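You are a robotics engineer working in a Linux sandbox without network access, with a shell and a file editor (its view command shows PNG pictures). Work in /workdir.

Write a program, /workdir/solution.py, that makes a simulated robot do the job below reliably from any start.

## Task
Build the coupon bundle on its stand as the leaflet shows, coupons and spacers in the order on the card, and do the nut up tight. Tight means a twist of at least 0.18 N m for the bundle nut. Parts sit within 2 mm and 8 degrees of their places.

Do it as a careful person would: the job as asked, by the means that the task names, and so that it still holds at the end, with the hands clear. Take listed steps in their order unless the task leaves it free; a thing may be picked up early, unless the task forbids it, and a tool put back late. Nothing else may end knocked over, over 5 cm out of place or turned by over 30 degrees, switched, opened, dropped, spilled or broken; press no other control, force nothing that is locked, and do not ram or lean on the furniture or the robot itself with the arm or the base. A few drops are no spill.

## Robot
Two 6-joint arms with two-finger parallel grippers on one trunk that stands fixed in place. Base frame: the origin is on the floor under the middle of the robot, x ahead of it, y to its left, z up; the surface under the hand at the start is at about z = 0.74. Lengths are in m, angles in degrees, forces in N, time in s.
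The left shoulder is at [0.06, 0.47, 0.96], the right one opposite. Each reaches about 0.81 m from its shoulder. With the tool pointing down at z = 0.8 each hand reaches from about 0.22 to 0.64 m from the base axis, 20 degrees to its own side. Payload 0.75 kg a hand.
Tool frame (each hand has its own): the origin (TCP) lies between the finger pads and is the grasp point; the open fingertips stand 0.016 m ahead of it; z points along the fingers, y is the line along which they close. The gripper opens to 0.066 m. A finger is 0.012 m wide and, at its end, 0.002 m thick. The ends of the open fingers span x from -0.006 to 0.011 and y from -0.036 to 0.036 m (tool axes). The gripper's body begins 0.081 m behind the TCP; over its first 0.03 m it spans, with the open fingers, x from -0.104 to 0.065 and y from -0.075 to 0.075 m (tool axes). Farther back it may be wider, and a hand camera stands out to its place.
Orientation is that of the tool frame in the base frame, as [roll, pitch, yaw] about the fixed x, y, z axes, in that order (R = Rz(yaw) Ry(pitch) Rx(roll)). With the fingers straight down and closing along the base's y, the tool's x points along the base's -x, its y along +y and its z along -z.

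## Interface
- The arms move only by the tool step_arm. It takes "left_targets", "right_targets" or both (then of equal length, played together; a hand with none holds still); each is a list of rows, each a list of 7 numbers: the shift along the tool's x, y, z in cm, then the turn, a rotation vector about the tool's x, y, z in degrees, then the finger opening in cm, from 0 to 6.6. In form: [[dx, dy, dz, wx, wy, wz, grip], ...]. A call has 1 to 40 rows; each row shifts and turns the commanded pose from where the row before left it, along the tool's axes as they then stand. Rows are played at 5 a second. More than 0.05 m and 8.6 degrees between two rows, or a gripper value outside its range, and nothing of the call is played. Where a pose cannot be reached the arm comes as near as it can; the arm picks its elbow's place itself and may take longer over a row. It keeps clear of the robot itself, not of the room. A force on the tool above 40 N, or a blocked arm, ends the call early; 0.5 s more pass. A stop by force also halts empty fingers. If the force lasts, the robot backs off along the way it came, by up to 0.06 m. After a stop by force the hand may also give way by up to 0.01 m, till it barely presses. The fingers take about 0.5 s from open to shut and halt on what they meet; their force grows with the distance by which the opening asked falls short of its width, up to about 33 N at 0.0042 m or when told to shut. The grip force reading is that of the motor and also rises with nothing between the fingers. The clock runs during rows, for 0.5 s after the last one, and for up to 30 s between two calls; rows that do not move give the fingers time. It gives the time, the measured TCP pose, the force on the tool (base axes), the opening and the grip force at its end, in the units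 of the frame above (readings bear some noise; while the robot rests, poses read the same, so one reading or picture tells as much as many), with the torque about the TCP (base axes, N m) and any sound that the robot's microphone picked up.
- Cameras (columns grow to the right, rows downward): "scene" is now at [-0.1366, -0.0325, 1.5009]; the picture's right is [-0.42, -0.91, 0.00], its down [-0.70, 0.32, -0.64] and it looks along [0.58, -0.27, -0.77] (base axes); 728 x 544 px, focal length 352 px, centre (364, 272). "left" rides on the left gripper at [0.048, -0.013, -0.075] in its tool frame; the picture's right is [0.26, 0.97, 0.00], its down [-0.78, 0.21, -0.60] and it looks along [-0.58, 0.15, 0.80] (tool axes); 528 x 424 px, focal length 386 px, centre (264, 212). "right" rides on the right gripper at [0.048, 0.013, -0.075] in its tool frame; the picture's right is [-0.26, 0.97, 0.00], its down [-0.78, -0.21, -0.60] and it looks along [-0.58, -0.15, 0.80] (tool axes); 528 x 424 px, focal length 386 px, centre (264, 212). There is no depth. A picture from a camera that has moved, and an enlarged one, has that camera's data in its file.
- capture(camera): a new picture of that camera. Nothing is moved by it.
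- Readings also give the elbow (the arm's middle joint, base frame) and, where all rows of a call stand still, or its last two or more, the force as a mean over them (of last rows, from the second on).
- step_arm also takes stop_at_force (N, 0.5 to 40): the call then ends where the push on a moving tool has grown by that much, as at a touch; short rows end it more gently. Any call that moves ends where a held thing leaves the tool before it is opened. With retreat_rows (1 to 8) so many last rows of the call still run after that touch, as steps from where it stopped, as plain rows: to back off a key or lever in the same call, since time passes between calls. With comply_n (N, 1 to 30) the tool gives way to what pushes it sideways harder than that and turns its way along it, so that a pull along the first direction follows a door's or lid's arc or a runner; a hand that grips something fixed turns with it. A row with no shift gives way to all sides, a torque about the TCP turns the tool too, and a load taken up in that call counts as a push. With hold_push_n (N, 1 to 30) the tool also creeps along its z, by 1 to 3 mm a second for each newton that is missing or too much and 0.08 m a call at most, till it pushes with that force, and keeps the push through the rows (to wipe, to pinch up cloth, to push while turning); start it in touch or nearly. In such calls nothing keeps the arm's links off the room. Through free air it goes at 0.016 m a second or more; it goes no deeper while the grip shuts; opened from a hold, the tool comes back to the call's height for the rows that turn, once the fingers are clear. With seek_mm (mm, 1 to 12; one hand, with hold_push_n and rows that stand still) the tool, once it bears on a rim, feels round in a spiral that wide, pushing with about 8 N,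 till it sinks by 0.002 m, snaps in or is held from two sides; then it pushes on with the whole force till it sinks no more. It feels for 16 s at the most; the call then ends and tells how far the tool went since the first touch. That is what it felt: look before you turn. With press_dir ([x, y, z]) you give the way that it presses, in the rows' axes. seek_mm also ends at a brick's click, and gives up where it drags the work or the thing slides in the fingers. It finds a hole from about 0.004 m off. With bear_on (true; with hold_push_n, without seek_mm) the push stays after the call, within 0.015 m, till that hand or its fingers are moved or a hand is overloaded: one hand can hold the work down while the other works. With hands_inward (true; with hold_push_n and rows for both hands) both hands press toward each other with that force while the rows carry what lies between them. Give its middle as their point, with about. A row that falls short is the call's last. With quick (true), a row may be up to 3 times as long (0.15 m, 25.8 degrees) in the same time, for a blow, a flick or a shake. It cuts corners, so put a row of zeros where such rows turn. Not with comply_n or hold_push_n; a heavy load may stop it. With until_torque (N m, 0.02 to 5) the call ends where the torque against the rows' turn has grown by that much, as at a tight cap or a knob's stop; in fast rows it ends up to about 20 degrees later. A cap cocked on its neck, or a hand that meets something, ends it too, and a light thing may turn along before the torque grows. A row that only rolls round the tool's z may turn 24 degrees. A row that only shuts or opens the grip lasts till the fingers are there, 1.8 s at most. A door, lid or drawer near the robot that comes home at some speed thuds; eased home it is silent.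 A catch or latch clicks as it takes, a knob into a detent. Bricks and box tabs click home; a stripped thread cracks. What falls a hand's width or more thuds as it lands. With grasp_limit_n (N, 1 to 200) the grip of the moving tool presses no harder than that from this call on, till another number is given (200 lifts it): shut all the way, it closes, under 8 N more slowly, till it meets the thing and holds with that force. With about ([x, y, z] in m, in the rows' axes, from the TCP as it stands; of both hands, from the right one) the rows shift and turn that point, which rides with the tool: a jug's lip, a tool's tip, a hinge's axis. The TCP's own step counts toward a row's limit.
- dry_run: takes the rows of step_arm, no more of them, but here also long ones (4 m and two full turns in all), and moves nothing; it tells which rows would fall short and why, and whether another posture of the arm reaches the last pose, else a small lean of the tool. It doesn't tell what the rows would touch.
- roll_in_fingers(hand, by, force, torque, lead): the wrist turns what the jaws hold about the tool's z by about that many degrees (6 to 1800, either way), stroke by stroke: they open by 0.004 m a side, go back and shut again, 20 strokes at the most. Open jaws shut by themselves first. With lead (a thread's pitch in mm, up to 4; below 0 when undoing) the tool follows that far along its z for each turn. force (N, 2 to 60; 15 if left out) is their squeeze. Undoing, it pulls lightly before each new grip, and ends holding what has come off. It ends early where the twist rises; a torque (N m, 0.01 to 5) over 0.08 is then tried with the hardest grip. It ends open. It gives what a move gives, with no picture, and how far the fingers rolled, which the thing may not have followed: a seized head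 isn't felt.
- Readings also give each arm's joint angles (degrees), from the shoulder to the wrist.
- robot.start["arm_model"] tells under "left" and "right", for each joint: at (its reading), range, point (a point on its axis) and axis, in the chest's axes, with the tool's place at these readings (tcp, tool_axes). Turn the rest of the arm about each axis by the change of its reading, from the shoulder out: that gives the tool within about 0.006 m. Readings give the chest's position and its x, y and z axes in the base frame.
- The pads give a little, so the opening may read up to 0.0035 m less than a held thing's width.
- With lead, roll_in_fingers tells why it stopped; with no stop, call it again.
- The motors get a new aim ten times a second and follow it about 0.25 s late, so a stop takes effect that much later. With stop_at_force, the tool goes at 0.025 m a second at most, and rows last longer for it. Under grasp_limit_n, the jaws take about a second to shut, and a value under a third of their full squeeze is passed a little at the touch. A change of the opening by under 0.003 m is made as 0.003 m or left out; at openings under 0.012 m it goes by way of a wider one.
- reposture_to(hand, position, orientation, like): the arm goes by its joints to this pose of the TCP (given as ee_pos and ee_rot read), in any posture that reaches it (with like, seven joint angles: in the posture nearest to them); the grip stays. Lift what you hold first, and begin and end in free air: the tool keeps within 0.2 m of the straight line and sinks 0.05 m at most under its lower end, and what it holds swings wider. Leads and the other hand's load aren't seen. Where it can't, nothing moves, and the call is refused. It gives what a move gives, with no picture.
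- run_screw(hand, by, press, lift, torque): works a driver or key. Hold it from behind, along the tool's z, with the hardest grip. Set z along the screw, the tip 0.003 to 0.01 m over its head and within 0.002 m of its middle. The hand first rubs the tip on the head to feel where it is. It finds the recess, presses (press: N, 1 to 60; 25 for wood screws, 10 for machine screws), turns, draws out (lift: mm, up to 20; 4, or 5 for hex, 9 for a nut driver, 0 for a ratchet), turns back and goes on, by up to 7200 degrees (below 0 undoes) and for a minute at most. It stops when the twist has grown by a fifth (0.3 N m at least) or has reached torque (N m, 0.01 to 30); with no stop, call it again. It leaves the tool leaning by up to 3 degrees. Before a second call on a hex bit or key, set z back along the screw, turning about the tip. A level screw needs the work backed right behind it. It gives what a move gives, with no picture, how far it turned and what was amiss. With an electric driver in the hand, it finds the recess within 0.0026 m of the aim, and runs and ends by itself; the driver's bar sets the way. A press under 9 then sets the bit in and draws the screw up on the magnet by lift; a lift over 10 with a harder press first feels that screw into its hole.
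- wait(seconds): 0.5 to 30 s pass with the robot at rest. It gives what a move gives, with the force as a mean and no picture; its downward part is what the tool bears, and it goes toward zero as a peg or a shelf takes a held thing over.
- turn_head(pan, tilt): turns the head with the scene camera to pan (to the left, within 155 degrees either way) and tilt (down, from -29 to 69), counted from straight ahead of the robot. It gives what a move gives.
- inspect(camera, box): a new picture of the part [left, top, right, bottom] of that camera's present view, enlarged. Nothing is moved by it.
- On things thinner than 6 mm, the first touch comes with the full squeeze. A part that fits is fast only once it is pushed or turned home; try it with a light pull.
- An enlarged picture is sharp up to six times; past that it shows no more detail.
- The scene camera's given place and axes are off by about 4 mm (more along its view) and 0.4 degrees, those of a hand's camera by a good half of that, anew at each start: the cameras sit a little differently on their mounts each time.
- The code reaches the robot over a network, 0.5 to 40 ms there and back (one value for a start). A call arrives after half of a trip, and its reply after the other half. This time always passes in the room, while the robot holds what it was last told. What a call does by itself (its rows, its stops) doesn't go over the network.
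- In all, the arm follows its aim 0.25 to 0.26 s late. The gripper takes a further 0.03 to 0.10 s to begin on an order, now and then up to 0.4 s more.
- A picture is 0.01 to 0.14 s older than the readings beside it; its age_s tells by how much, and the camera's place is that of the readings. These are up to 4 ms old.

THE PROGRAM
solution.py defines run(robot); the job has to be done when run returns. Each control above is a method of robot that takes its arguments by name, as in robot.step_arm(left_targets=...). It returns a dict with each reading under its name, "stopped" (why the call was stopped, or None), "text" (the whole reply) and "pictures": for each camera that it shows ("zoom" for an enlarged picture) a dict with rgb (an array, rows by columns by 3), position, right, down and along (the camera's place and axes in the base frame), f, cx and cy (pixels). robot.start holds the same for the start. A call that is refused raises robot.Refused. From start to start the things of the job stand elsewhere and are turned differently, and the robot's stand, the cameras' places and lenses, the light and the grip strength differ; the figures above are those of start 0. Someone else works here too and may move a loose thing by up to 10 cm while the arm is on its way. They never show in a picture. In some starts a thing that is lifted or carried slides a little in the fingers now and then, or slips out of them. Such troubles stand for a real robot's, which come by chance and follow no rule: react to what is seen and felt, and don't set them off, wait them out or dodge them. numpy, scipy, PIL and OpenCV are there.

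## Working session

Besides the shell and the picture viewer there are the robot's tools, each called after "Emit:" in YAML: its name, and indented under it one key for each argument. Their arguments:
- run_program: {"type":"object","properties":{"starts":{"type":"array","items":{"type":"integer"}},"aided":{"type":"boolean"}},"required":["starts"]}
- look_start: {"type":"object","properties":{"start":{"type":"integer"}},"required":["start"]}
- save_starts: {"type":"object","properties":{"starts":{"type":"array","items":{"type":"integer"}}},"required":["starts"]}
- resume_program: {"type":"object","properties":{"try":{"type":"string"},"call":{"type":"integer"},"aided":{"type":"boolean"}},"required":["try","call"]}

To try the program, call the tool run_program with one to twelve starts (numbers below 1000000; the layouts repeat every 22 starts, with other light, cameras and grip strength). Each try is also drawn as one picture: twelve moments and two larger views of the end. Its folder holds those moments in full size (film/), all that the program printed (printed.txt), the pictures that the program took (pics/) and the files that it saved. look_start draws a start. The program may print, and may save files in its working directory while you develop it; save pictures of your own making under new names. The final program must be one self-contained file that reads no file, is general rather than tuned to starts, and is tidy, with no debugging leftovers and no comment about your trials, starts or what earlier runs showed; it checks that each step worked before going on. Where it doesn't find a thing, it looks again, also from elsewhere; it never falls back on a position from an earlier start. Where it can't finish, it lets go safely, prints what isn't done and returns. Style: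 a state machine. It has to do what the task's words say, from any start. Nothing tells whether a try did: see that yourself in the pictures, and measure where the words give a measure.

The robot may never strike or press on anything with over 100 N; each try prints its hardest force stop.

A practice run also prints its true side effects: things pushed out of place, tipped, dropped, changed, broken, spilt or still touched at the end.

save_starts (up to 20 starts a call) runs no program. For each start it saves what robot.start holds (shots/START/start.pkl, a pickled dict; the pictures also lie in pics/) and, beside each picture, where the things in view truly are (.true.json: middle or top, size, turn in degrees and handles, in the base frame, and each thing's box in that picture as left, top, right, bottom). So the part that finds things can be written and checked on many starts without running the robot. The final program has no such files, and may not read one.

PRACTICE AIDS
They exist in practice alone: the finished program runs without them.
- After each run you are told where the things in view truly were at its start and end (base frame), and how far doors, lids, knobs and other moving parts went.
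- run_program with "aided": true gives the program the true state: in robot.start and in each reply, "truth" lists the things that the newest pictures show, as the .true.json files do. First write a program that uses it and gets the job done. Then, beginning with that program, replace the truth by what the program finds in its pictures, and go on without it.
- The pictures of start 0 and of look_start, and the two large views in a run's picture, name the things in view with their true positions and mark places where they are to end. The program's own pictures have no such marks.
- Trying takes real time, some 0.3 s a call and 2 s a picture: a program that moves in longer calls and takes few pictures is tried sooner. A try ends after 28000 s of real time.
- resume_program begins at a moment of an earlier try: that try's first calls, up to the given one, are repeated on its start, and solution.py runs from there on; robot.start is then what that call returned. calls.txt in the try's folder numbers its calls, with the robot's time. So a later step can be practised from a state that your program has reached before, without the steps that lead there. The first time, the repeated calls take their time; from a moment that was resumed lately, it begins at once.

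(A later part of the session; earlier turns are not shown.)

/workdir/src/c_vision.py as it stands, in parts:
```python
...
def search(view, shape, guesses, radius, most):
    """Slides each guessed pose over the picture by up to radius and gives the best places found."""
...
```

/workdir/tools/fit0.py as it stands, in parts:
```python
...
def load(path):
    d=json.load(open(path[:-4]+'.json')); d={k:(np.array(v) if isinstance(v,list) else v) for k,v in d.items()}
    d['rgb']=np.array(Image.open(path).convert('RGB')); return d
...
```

Emit:
run_program:
  starts: [55,63,65,66,70,77,85,87,88,92,101,109]
  aided: false

```text
start 55: the program ran to its end; ended at 820 s after 511 calls; force stops 0; side effects: none; picture: runs/030_start55/film.png
truly, at the start (base frame, m): coupon stand middle [0.343, -0.216, 0.798], turned 133.0 degrees; end plate middle [0.448, 0.216, 0.756], turned -23.0 degrees; plastic spacer middle [0.475, -0.03, 0.744], turned -12.0 degrees; copper coupon middle [0.39, 0.287, 0.756], turned -22.0 degrees; brass spacer middle [0.342, -0.013, 0.744], turned 147.0 degrees; bronze coupon middle [0.497, 0.339, 0.756], turned -20.0 degrees; brass spacer middle [0.534, 0.063, 0.744], turned 180.0 degrees; brass coupon middle [0.406, 0.328, 0.756], turned -23.0 degrees; plastic spacer middle [0.572, 0.069, 0.744], turned 140.0 degrees; blued steel coupon middle [0.464, 0.257, 0.756], turned -21.0 degrees; steel spacer middle [0.477, 0.124, 0.744], turned -25.0 degrees; cast iron coupon middle [0.373, 0.246, 0.756], turned -24.0 degrees; steel spacer middle [0.553, -0.316, 0.744], turned 157.0 degrees; aluminium coupon middle [0.48, 0.298, 0.756], turned -22.0 degrees; plastic spacer middle [0.625, 0.069, 0.744], turned 114.0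 degrees; end plate middle [0.422, 0.369, 0.756], turned -21.0 degrees
truly, at the end (base frame, m): coupon stand middle [0.25, -0.003, 0.798], turned -93.0 degrees; end plate middle [0.25, -0.003, 0.76], turned 86.0 degrees; copper coupon middle [0.25, -0.003, 0.772], turned 87.0 degrees; brass spacer middle [0.25, -0.003, 0.777], turned 16.0 degrees; bronze coupon middle [0.25, -0.003, 0.783], turned -93.0 degrees; brass spacer middle [0.25, -0.003, 0.788], turned -134.0 degrees; brass coupon middle [0.25, -0.003, 0.794], turned -94.0 degrees; plastic spacer middle [0.249, -0.003, 0.799], turned 158.0 degrees; blued steel coupon middle [0.25, -0.003, 0.805], turned 86.0 degrees; steel spacer middle [0.249, -0.003, 0.811], turned 19.0 degrees; cast iron coupon middle [0.25, -0.003, 0.816], turned 87.0 degrees; aluminium coupon middle [0.25, -0.003, 0.827], turned 86.0 degrees; plastic spacer middle [0.25, -0.003, 0.833], turned 138.0 degrees; end plate middle [0.25, -0.003, 0.839], turned -94.0 degrees; bundle nut middle [0.25, -0.003, 0.848], turned 7.0 degrees; ribbed board middle [0.435, 0.293, 0.747], turned -112.0 degrees
stack 15 cpu 78 wall 1633

start 63: the program ran to its end; ended at 918 s after 575 calls; force stops 0; side effects: none; picture: runs/030_start63/film.png
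truly, at the start (base frame, m): coupon stand middle [0.578, 0.021, 0.798], turned -73.0 degrees; end plate middle [0.6, 0.147, 0.756], turned 9.0 degrees; plastic spacer middle [0.489, -0.273, 0.75], turned 131.0 degrees; copper coupon middle [0.513, 0.176, 0.756], turned 10.0 degrees; brass spacer middle [0.587, -0.234, 0.744], turned -131.0 degrees; bronze coupon middle [0.577, 0.277, 0.756], turned 12.0 degrees; brass coupon middle [0.506, 0.219, 0.756], turned 9.0 degrees; plastic spacer middle [0.439, -0.044, 0.744], turned 1.0 degrees; blued steel coupon middle [0.592, 0.19, 0.756], turned 11.0 degrees; steel spacer middle [0.666, -0.119, 0.744], turned -158.0 degrees; cast iron coupon middle [0.521, 0.133, 0.756], turned 8.0 degrees; steel spacer middle [0.552, -0.056, 0.744], turned 120.0 degrees; aluminium coupon middle [0.584, 0.233, 0.756], turned 10.0 degrees; plastic spacer middle [0.359, -0.202, 0.744], turned -109.0 degrees; end plate middle [0.498, 0.262, 0.756], turned 11.0 degrees; bundle nut middle [0.505, 0.008, 0.747], turned 94.0 degrees
truly, at the end (base frame, m): coupon stand middle [0.293, 0.002, 0.798], turned -91.0 degrees; end plate middle [0.293, 0.002, 0.839], turned -93.0 degrees; plastic spacer middle [0.293, 0.002, 0.833], turned 96.0 degrees; copper coupon middle [0.293, 0.002, 0.772], turned 89.0 degrees; bronze coupon middle [0.293, 0.002, 0.783], turned 89.0 degrees; brass coupon middle [0.293, 0.002, 0.794], turned 89.0 degrees; plastic spacer middle [0.293, 0.002, 0.766], turned -46.0 degrees; blued steel coupon middle [0.293, 0.002, 0.805], turned 89.0 degrees; cast iron coupon middle [0.293, 0.002, 0.816], turned 89.0 degrees; aluminium coupon middle [0.293, 0.002, 0.827], turned 89.0 degrees; end plate middle [0.293,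 0.002, 0.76], turned 89.0 degrees; bundle nut middle [0.293, 0.002, 0.848], turned 93.0 degrees
stack 15 cpu 84 wall 1805

start 65: the program ran to its end; ended at 909 s after 566 calls; force stops 0; side effects: none; picture: runs/030_start65/film.png
truly, at the start (base frame, m): coupon stand middle [0.48, 0.004, 0.798], turned 96.0 degrees; end plate middle [0.474, 0.099, 0.756], turned -10.0 degrees; plastic spacer middle [0.336, -0.08, 0.744], turned -95.0 degrees; copper coupon middle [0.402, 0.155, 0.756], turned -9.0 degrees; brass spacer middle [0.374, -0.041, 0.744], turned -171.0 degrees; bronze coupon middle [0.495, 0.229, 0.756], turned -7.0 degrees; brass spacer middle [0.324, -0.176, 0.744], turned -48.0 degrees; brass coupon middle [0.409, 0.198, 0.756], turned -10.0 degrees; plastic spacer middle [0.585, -0.242, 0.75], turned -113.0 degrees; blued steel coupon middle [0.481, 0.142, 0.756], turned -8.0 degrees; cast iron coupon middle [0.395, 0.112, 0.756], turned -11.0 degrees; aluminium coupon middle [0.488, 0.186, 0.756], turned -9.0 degrees; plastic spacer middle [0.583, -0.071, 0.744], turned -146.0 degrees; end plate middle [0.416, 0.242, 0.756], turned -8.0 degrees; bundle nut middle [0.593, 0.02, 0.747], turned 24.0 degrees; ribbed board middle [0.445, 0.17, 0.747], turned -99.0 degrees
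truly, at the end (base frame, m): coupon stand middle [0.272, -0.042, 0.798], turned -93.0 degrees; end plate middle [0.272, -0.042, 0.76], turned 88.0 degrees; copper coupon middle [0.272, -0.042, 0.772], turned 88.0 degrees; bronze coupon middle [0.272, -0.042, 0.783], turned -93.0 degrees; brass coupon middle [0.272, -0.042, 0.794], turned 88.0 degrees; plastic spacer middle [0.272, -0.042, 0.833], turned -112.0 degrees; blued steel coupon middle [0.272, -0.042, 0.805], turned 87.0 degrees; cast iron coupon middle [0.272, -0.042, 0.816], turned 87.0 degrees; aluminium coupon middle [0.272, -0.042, 0.827], turned 87.0 degrees; end plate middle [0.272, -0.042, 0.839], turned 87.0 degrees; bundle nut middle [0.272, -0.042, 0.848], turned 59.0 degrees
35 fetch_stand: the left arm stopped: stopped in row 6 (left hand): the held thing left the tool; the commanded pose is now th
stack 15 cpu 87 wall 1849

start 66: the program ran to its end; ended at 944 s after 586 calls; force stops 0; side effects: none; picture: runs/030_start66/film.png
truly, at the start (base frame, m): coupon stand middle [0.556, -0.143, 0.798], turned -96.0 degrees; end plate middle [0.502, -0.029, 0.756], turned -21.0 degrees; plastic spacer middle [0.528, -0.273, 0.744], turned 36.0 degrees; copper coupon middle [0.441, 0.039, 0.756], turned -20.0 degrees; brass spacer middle [0.599, -0.239, 0.744], turned -172.0 degrees; bronze coupon middle [0.546, 0.095, 0.756], turned -18.0 degrees; brass spacer middle [0.344, -0.391, 0.75], turned -78.0 degrees; brass coupon middle [0.456, 0.08, 0.756], turned -21.0 degrees; blued steel coupon middle [0.517, 0.012, 0.756], turned -19.0 degrees; cast iron coupon middle [0.426, -0.002, 0.756], turned -22.0 degrees; steel spacer middle [0.6, -0.328, 0.744], turned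 -131.0 degrees; aluminium coupon middle [0.531, 0.053, 0.756], turned -20.0 degrees; plastic spacer middle [0.572, -0.434, 0.744], turned 132.0 degrees; end plate middle [0.471, 0.122, 0.756], turned -19.0 degrees; bundle nut middle [0.529, -0.631, 0.747], turned -117.0 degrees; spacer board middle [0.383, -0.333, 0.743], turned -125.0 degrees
truly, at the end (base frame, m): coupon stand middle [0.271, -0.005, 0.798], turned -91.0 degrees; end plate middle [0.271, -0.004, 0.76], turned -90.0 degrees; copper coupon middle [0.271, -0.005, 0.772], turned 90.0 degrees; bronze coupon middle [0.271, -0.005, 0.783], turned -91.0 degrees; brass coupon middle [0.271, -0.005, 0.794], turned 89.0 degrees; blued steel coupon middle [0.271, -0.005, 0.805], turned -91.0 degrees; cast iron coupon middle [0.271, -0.005, 0.816], turned -91.0 degrees; aluminium coupon middle [0.271, -0.005, 0.827], turned -92.0 degrees; end plate middle [0.271, -0.005, 0.839], turned 88.0 degrees; bundle nut middle [0.271, -0.005, 0.848], turned -151.0 degrees; spacer board middle [0.383, -0.333, 0.743], turned -125.0 degrees
454 pick: the white spacer was missed
stack 15 cpu 95 wall 1862

start 70: the program ran to its end; ended at 836 s after 509 calls; force stops 0; side effects: none; picture: runs/030_start70/film.png
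truly, at the start (base frame, m): coupon stand middle [0.576, 0.043, 0.798], turned 44.0 degrees; end plate middle [0.595, 0.17, 0.756], turned 5.0 degrees; plastic spacer middle [0.57, -0.311, 0.744], turned 113.0 degrees; copper coupon middle [0.511, 0.205, 0.756], turned 6.0 degrees; brass spacer middle [0.474, -0.092, 0.744], turned 41.0 degrees; bronze coupon middle [0.582, 0.301, 0.756], turned 8.0 degrees; brass spacer middle [0.543, -0.257, 0.744], turned 21.0 degrees; brass coupon middle [0.507, 0.249, 0.756], turned 5.0 degrees; plastic spacer middle [0.446, -0.263, 0.744], turned 7.0 degrees; blued steel coupon middle [0.591, 0.213, 0.756], turned 7.0 degrees; steel spacer middle [0.6, -0.115, 0.75], turned 15.0 degrees; cast iron coupon middle [0.515, 0.162, 0.756], turned 4.0 degrees; steel spacer middle [0.482, -0.222, 0.744], turned -106.0 degrees; aluminium coupon middle [0.586, 0.257, 0.756], turned 6.0 degrees; plastic spacer middle [0.481, 0.083, 0.744], turned 24.0 degrees; end plate middle [0.502, 0.293, 0.756], turned 7.0 degrees
truly, at the end (base frame, m): coupon stand middle [0.304, -0.001, 0.798], turned -93.0 degrees; end plate middle [0.305, -0.001, 0.76], turned 87.0 degrees; copper coupon middle [0.305, -0.001, 0.772], turned 86.0 degrees; bronze coupon middle [0.304, -0.002, 0.783], turned 86.0 degrees; brass coupon middle [0.304, -0.001, 0.794], turned 87.0 degrees; blued steel coupon middle [0.305, -0.001, 0.805], turned 87.0 degrees; cast iron coupon middle [0.305, -0.001, 0.816], turned 87.0 degrees; aluminium coupon middle [0.305, -0.001, 0.827], turned 86.0 degrees; plastic spacer middle [0.305, -0.001, 0.766], turned 65.0 degrees; end plate middle [0.304, -0.001, 0.839], turned 86.0 degrees; bundle nut middle [0.304, -0.001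, 0.848], turned 44.0 degrees
stack 15 cpu 75 wall 1741

start 77: the program ran to its end; ended at 957 s after 654 calls; force stops 0; side effects: none; picture: runs/030_start77/film.png
truly, at the start (base frame, m): coupon stand middle [0.343, -0.216, 0.798], turned 133.0 degrees; end plate middle [0.448, 0.216, 0.756], turned -23.0 degrees; plastic spacer middle [0.475, -0.03, 0.744], turned -12.0 degrees; copper coupon middle [0.39, 0.287, 0.756], turned -22.0 degrees; brass spacer middle [0.342, -0.013, 0.744], turned 147.0 degrees; bronze coupon middle [0.497, 0.339, 0.756], turned -20.0 degrees; brass spacer middle [0.534, 0.063, 0.744], turned 180.0 degrees; brass coupon middle [0.406, 0.328, 0.756], turned -23.0 degrees; plastic spacer middle [0.572, 0.069, 0.744], turned 140.0 degrees; blued steel coupon middle [0.464, 0.257, 0.756], turned -21.0 degrees; steel spacer middle [0.477, 0.124, 0.744], turned -25.0 degrees; cast iron coupon middle [0.373, 0.246, 0.756], turned -24.0 degrees; aluminium coupon middle [0.48, 0.298, 0.756], turned -22.0 degrees; plastic spacer middle [0.625, 0.069, 0.744], turned 114.0 degrees; end plate middle [0.422, 0.369, 0.756], turned -21.0 degrees; bundle nut middle [0.46, 0.036, 0.747], turned 2.0 degrees
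truly, at the end (base frame, m): coupon stand middle [0.25, 0.0, 0.798], turned -94.0 degrees; end plate middle [0.25, -0.001, 0.76], turned 86.0 degrees; copper coupon middle [0.25, -0.001, 0.772], turned 86.0 degrees; bronze coupon middle [0.25, 0.0, 0.783], turned -93.0 degrees; brass spacer middle [0.25, -0.001, 0.788], turned -132.0 degrees; brass coupon middle [0.25, -0.001, 0.794], turned -94.0 degrees; plastic spacer middle [0.25, 0.0, 0.799], turned 162.0 degrees; blued steel coupon middle [0.25, -0.001, 0.805], turned 86.0 degrees; steel spacer middle [0.25, 0.0, 0.811], turned 19.0 degrees; cast iron coupon middle [0.25, -0.001, 0.816], turned 86.0 degrees; aluminium coupon middle [0.25, 0.0, 0.827], turned 85.0 degrees; plastic spacer middle [0.25, 0.0, 0.833], turned 136.0 degrees; end plate middle [0.25, 0.0, 0.839], turned -95.0 degrees; bundle nut middle [0.25, 0.0, 0.848], turned 12.0 degrees; ribbed board middle [0.435, 0.293, 0.747], turned -112.0 degrees
stack 15 cpu 80 wall 2209

start 85: the program ran to its end; ended at 907 s after 555 calls; force stops 0; side effects: none; picture: runs/030_start85/film.png
truly, at the start (base frame, m): coupon stand middle [0.578, 0.021, 0.798], turned -73.0 degrees; end plate middle [0.6, 0.147, 0.756], turned 9.0 degrees; plastic spacer middle [0.489, -0.273, 0.75], turned 131.0 degrees; copper coupon middle [0.513, 0.176, 0.756], turned 10.0 degrees; brass spacer middle [0.587, -0.234, 0.744], turned -131.0 degrees; bronze coupon middle [0.577, 0.277, 0.756], turned 12.0 degrees; brass coupon middle [0.506, 0.219, 0.756], turned 9.0 degrees; plastic spacer middle [0.439, -0.044, 0.744], turned 1.0 degrees; blued steel coupon middle [0.592, 0.19, 0.756], turned 11.0 degrees; steel spacer middle [0.666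, -0.119, 0.744], turned -158.0 degrees; cast iron coupon middle [0.521, 0.133, 0.756], turned 8.0 degrees; steel spacer middle [0.552, -0.056, 0.744], turned 120.0 degrees; aluminium coupon middle [0.584, 0.233, 0.756], turned 10.0 degrees; plastic spacer middle [0.359, -0.202, 0.744], turned -109.0 degrees; end plate middle [0.498, 0.262, 0.756], turned 11.0 degrees; bundle nut middle [0.505, 0.008, 0.747], turned 94.0 degrees
truly, at the end (base frame, m): coupon stand middle [0.29, 0.003, 0.798], turned -92.0 degrees; end plate middle [0.29, 0.003, 0.839], turned 86.0 degrees; copper coupon middle [0.29, 0.003, 0.772], turned 88.0 degrees; bronze coupon middle [0.29, 0.003, 0.783], turned 88.0 degrees; brass coupon middle [0.29, 0.003, 0.794], turned 88.0 degrees; blued steel coupon middle [0.29, 0.003, 0.805], turned 88.0 degrees; cast iron coupon middle [0.29, 0.003, 0.816], turned -92.0 degrees; aluminium coupon middle [0.29, 0.003, 0.827], turned 87.0 degrees; end plate middle [0.291, 0.003, 0.76], turned 88.0 degrees; bundle nut middle [0.29, 0.003, 0.848], turned 79.0 degrees
stack 15 cpu 82 wall 1809

start 87: the program ran to its end; ended at 1385 s after 796 calls; force stops 0; side effects: none; picture: runs/030_start87/film.png
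truly, at the start (base frame, m): coupon stand middle [0.48, 0.004, 0.798], turned 96.0 degrees; end plate middle [0.474, 0.099, 0.756], turned -10.0 degrees; plastic spacer middle [0.336, -0.08, 0.744], turned -95.0 degrees; copper coupon middle [0.402, 0.155, 0.756], turned -9.0 degrees; brass spacer middle [0.374, -0.041, 0.744], turned -171.0 degrees; bronze coupon middle [0.495, 0.229, 0.756], turned -7.0 degrees; brass spacer middle [0.324, -0.176, 0.744], turned -48.0 degrees; brass coupon middle [0.409, 0.198, 0.756], turned -10.0 degrees; plastic spacer middle [0.585, -0.242, 0.75], turned -113.0 degrees; blued steel coupon middle [0.481, 0.142, 0.756], turned -8.0 degrees; steel spacer middle [0.476, -0.331, 0.744], turned 162.0 degrees; cast iron coupon middle [0.395, 0.112, 0.756], turned -11.0 degrees; steel spacer middle [0.323, 0.006, 0.744], turned 4.0 degrees; aluminium coupon middle [0.488, 0.186, 0.756], turned -9.0 degrees; plastic spacer middle [0.583, -0.071, 0.744], turned -146.0 degrees; end plate middle [0.416, 0.242, 0.756], turned -8.0 degrees
truly, at the end (base frame, m): coupon stand middle [0.274, -0.027, 0.798], turned -90.0 degrees; end plate middle [0.274, -0.028, 0.76], turned 90.0 degrees; copper coupon middle [0.274, -0.027, 0.771], turned 90.0 degrees; bronze coupon middle [0.274, -0.027, 0.782], turned 89.0 degrees; brass coupon middle [0.274, -0.027, 0.793], turned 90.0 degrees; blued steel coupon middle [0.274, -0.027, 0.804], turned 90.0 degrees; cast iron coupon middle [0.274, -0.027, 0.815], turned 89.0 degrees; aluminium coupon middle [0.274, -0.027, 0.826], turned 89.0 degrees; end plate middle [0.274, -0.027, 0.838], turned 89.0 degrees; bundle nut middle [0.455, 0.178, 0.753], turned 178.0 degrees
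327 pick: the gold spacer was missed
628 align: the left arm stopped: stopped in row 9 (left hand): the held thing left the tool; the commanded pose is now th
718 examine: the red end plate is not where it was seen
776 relay: the left arm stopped: stopped in row 10 (left hand): the held thing left the tool; the commanded pose is now t
853 look_around: no nut is found within reach
928 look_around: no nut is found within reach
1004 look_around: no nut is found within reach
1079 look_around: no nut is found within reach
1155 look_around: no nut is found within reach
1231 look_around: no nut is found within reach
1306 look_around: no nut is found within reach
1381 look_around: no nut is found within reach
Not done: no nut is found within reach. Not on the stand: -. The nut is not known to be tight.
stack 15 cpu 214 wall 1749

start 88: the program ran to its end; ended at 915 s after 561 calls; force stops 0; side effects: none; picture: runs/030_start88/film.png
truly, at the start (base frame, m): coupon stand middle [0.556, -0.143, 0.798], turned -96.0 degrees; end plate middle [0.502, -0.029, 0.756], turned -21.0 degrees; plastic spacer middle [0.528, -0.273, 0.744], turned 36.0 degrees; copper coupon middle [0.441, 0.039, 0.756], turned -20.0 degrees; brass spacer middle [0.599, -0.239, 0.744], turned -172.0 degrees; bronze coupon middle [0.546, 0.095, 0.756], turned -18.0 degrees; brass spacer middle [0.344, -0.391, 0.75], turned -78.0 degrees; brass coupon middle [0.456, 0.08, 0.756], turned -21.0 degrees; blued steel coupon middle [0.517, 0.012, 0.756], turned -19.0 degrees; cast iron coupon middle [0.426, -0.002, 0.756], turned -22.0 degrees; steel spacer middle [0.6, -0.328, 0.744], turned -131.0 degrees; aluminium coupon middle [0.531, 0.053, 0.756], turned -20.0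 degrees; plastic spacer middle [0.572, -0.434, 0.744], turned 132.0 degrees; end plate middle [0.471, 0.122, 0.756], turned -19.0 degrees; bundle nut middle [0.529, -0.631, 0.747], turned -117.0 degrees; spacer board middle [0.383, -0.333, 0.743], turned -125.0 degrees
truly, at the end (base frame, m): coupon stand middle [0.27, -0.004, 0.798], turned -91.0 degrees; end plate middle [0.27, -0.004, 0.76], turned -91.0 degrees; copper coupon middle [0.27, -0.004, 0.772], turned 89.0 degrees; bronze coupon middle [0.27, -0.004, 0.783], turned -91.0 degrees; brass coupon middle [0.27, -0.005, 0.794], turned 89.0 degrees; blued steel coupon middle [0.27, -0.005, 0.805], turned -92.0 degrees; cast iron coupon middle [0.27, -0.005, 0.816], turned -92.0 degrees; aluminium coupon middle [0.27, -0.004, 0.827], turned -92.0 degrees; end plate middle [0.27, -0.004, 0.839], turned 88.0 degrees; bundle nut middle [0.27, -0.004, 0.848], turned -144.0 degrees; spacer board middle [0.383, -0.333, 0.743], turned -125.0 degrees
stack 15 cpu 88 wall 1817

start 92: the program ran to its end; ended at 881 s after 543 calls; force stops 0; side effects: none; picture: runs/030_start92/film.png
truly, at the start (base frame, m): coupon stand middle [0.576, 0.043, 0.798], turned 44.0 degrees; end plate middle [0.595, 0.17, 0.756], turned 5.0 degrees; plastic spacer middle [0.57, -0.311, 0.744], turned 113.0 degrees; copper coupon middle [0.511, 0.205, 0.756], turned 6.0 degrees; brass spacer middle [0.474, -0.092, 0.744], turned 41.0 degrees; bronze coupon middle [0.582, 0.301, 0.756], turned 8.0 degrees; brass spacer middle [0.543, -0.257, 0.744], turned 21.0 degrees; brass coupon middle [0.507, 0.249, 0.756], turned 5.0 degrees; plastic spacer middle [0.446, -0.263, 0.744], turned 7.0 degrees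; blued steel coupon middle [0.591, 0.213, 0.756], turned 7.0 degrees; steel spacer middle [0.6, -0.115, 0.75], turned 15.0 degrees; cast iron coupon middle [0.515, 0.162, 0.756], turned 4.0 degrees; steel spacer middle [0.482, -0.222, 0.744], turned -106.0 degrees; aluminium coupon middle [0.586, 0.257, 0.756], turned 6.0 degrees; plastic spacer middle [0.481, 0.083, 0.744], turned 24.0 degrees; end plate middle [0.502, 0.293, 0.756], turned 7.0 degrees
truly, at the end (base frame, m): coupon stand middle [0.302, -0.003, 0.798], turned -92.0 degrees; end plate middle [0.302, -0.003, 0.76], turned 88.0 degrees; copper coupon middle [0.302, -0.003, 0.772], turned 88.0 degrees; bronze coupon middle [0.302, -0.003, 0.783], turned -92.0 degrees; brass coupon middle [0.302, -0.003, 0.794], turned 88.0 degrees; blued steel coupon middle [0.302, -0.003, 0.805], turned 88.0 degrees; cast iron coupon middle [0.302, -0.003, 0.816], turned 88.0 degrees; aluminium coupon middle [0.302, -0.003, 0.827], turned 87.0 degrees; plastic spacer middle [0.302, -0.003, 0.766], turned 65.0 degrees; end plate middle [0.302, -0.003, 0.839], turned 87.0 degrees; bundle nut middle [0.302, -0.003, 0.848], turned 56.0 degrees
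628 align: the right arm stopped: stopped in row 9 (right hand): the held thing left the tool; the commanded pose is now 
stack 15 cpu 86 wall 1796

start 101: the program ran to its end; ended at 827 s after 514 calls; force stops 0; side effects: none; picture: runs/030_start101/film.png
truly, at the start (base frame, m): coupon stand middle [0.384, -0.024, 0.798], turned -53.0 degrees; end plate middle [0.447, 0.226, 0.756], turned -10.0 degrees; plastic spacer middle [0.535, -0.028, 0.744], turned -73.0 degrees; copper coupon middle [0.375, 0.282, 0.756], turned -9.0 degrees; brass spacer middle [0.469, 0.133, 0.744], turned 83.0 degrees; bronze coupon middle [0.468, 0.357, 0.756], turned -7.0 degrees; brass spacer middle [0.418, -0.207, 0.744], turned 1.0 degrees; brass coupon middle [0.382, 0.326, 0.756], turned -10.0 degrees; blued steel coupon middle [0.454, 0.27, 0.756], turned -8.0 degrees; cast iron coupon middle [0.368, 0.239, 0.756], turned -11.0 degrees; aluminium coupon middle [0.461, 0.313, 0.756], turned -9.0 degrees; plastic spacer middle [0.373, -0.259, 0.744], turned 133.0 degrees; end plate middle [0.389, 0.369, 0.756], turned -8.0 degrees; bundle nut middle [0.401, -0.378, 0.747], turned -6.0 degrees; ribbed board middle [0.418, 0.298, 0.747], turned -99.0 degrees; spacer board middle [0.51, -0.15, 0.743], turned -90.0 degrees
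truly, at the end (base frame, m): coupon stand middle [0.325, 0.003, 0.798], turned -92.0 degrees; end plate middle [0.326, 0.003, 0.76], turned 88.0 degrees; copper coupon middle [0.325, 0.003, 0.772], turned 88.0 degrees; brass spacer middle [0.325, 0.003, 0.777], turned 110.0 degrees; bronze coupon middle [0.325, 0.003, 0.783], turned 87.0 degrees; brass coupon middle [0.326, 0.003, 0.794], turned 88.0 degrees; blued steel coupon middle [0.326, 0.003, 0.805], turned 88.0 degrees; cast iron coupon middle [0.326, 0.003, 0.816], turned 89.0 degrees; aluminium coupon middle [0.326, 0.003, 0.827], turned 88.0 degrees; end plate middle [0.326, 0.003, 0.839], turned 88.0 degrees; bundle nut middle [0.325, 0.003, 0.848], turned -56.0 degrees; ribbed board middle [0.418, 0.298, 0.747], turned -99.0 degrees
stack 15 cpu 75 wall 1791

start 109: the program ran to its end; ended at 73 s after 115 calls; force stops 0; side effects: none; picture: runs/030_start109/film.png
truly, at the start (base frame, m): coupon stand middle [0.48, 0.004, 0.798], turned 96.0 degrees; end plate middle [0.474, 0.099, 0.756], turned -10.0 degrees; plastic spacer middle [0.336, -0.08, 0.744], turned -95.0 degrees; copper coupon middle [0.402, 0.155, 0.756], turned -9.0 degrees; brass spacer middle [0.374, -0.041, 0.744], turned -171.0 degrees; bronze coupon middle [0.495, 0.229, 0.756], turned -7.0 degrees; brass spacer middle [0.324, -0.176, 0.744], turned -48.0 degrees; brass coupon middle [0.409, 0.198, 0.756], turned -10.0 degrees; plastic spacer middle [0.585, -0.242, 0.75], turned -113.0 degrees; blued steel coupon middle [0.481, 0.142, 0.756], turned -8.0 degrees; steel spacer middle [0.476, -0.331, 0.744], turned 162.0 degrees; cast iron coupon middle [0.395, 0.112, 0.756], turned -11.0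 degrees; steel spacer middle [0.323, 0.006, 0.744], turned 4.0 degrees; aluminium coupon middle [0.488, 0.186, 0.756], turned -9.0 degrees; plastic spacer middle [0.583, -0.071, 0.744], turned -146.0 degrees; end plate middle [0.416, 0.242, 0.756], turned -8.0 degrees
truly, at the end (base frame, m): coupon stand middle [0.464, 0.04, 0.804], turned 110.0 degrees; end plate middle [0.474, 0.109, 0.756], turned 3.0 degrees; plastic spacer middle [0.336, -0.08, 0.744], turned -95.0 degrees; copper coupon middle [0.402, 0.158, 0.756], turned -9.0 degrees; brass spacer middle [0.374, -0.041, 0.744], turned -171.0 degrees; bronze coupon middle [0.495, 0.232, 0.756], turned -7.0 degrees; brass spacer middle [0.324, -0.176, 0.744], turned -48.0 degrees; brass coupon middle [0.409, 0.201, 0.756], turned -10.0 degrees; blued steel coupon middle [0.481, 0.145, 0.756], turned -8.0 degrees; steel spacer middle [0.476, -0.331, 0.744], turned 162.0 degrees; cast iron coupon middle [0.396, 0.114, 0.756], turned -11.0 degrees; steel spacer middle [0.323, 0.006, 0.744], turned 4.0 degrees; aluminium coupon middle [0.488, 0.189, 0.756], turned -9.0 degrees; end plate middle [0.415, 0.244, 0.756], turned -8.0 degrees; bundle nut middle [0.593, 0.02, 0.747], turned 24.0 degrees
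39 fetch_stand: the right arm stopped: stopped in row 6 (right hand): the held thing left the tool; the commanded pose is now 
46 survey: the stand is not found
50 survey: the stand is not found
53 survey: the stand is not found
56 survey: the stand is not found
59 survey: the stand is not found
63 survey: the stand is not found
66 survey: the stand is not found
70 survey: the stand is not found
Not done: the stand is not found. Not on the stand: red end plate, white spacer, orange coupon, gold spacer, brown coupon, gold spacer, gold coupon, white spacer, blue coupon, grey spacer, black coupon, grey spacer, silver coupon, white spacer, red end plate. The nut is not known to be tight.
stack 0 cpu 28 wall 168
```

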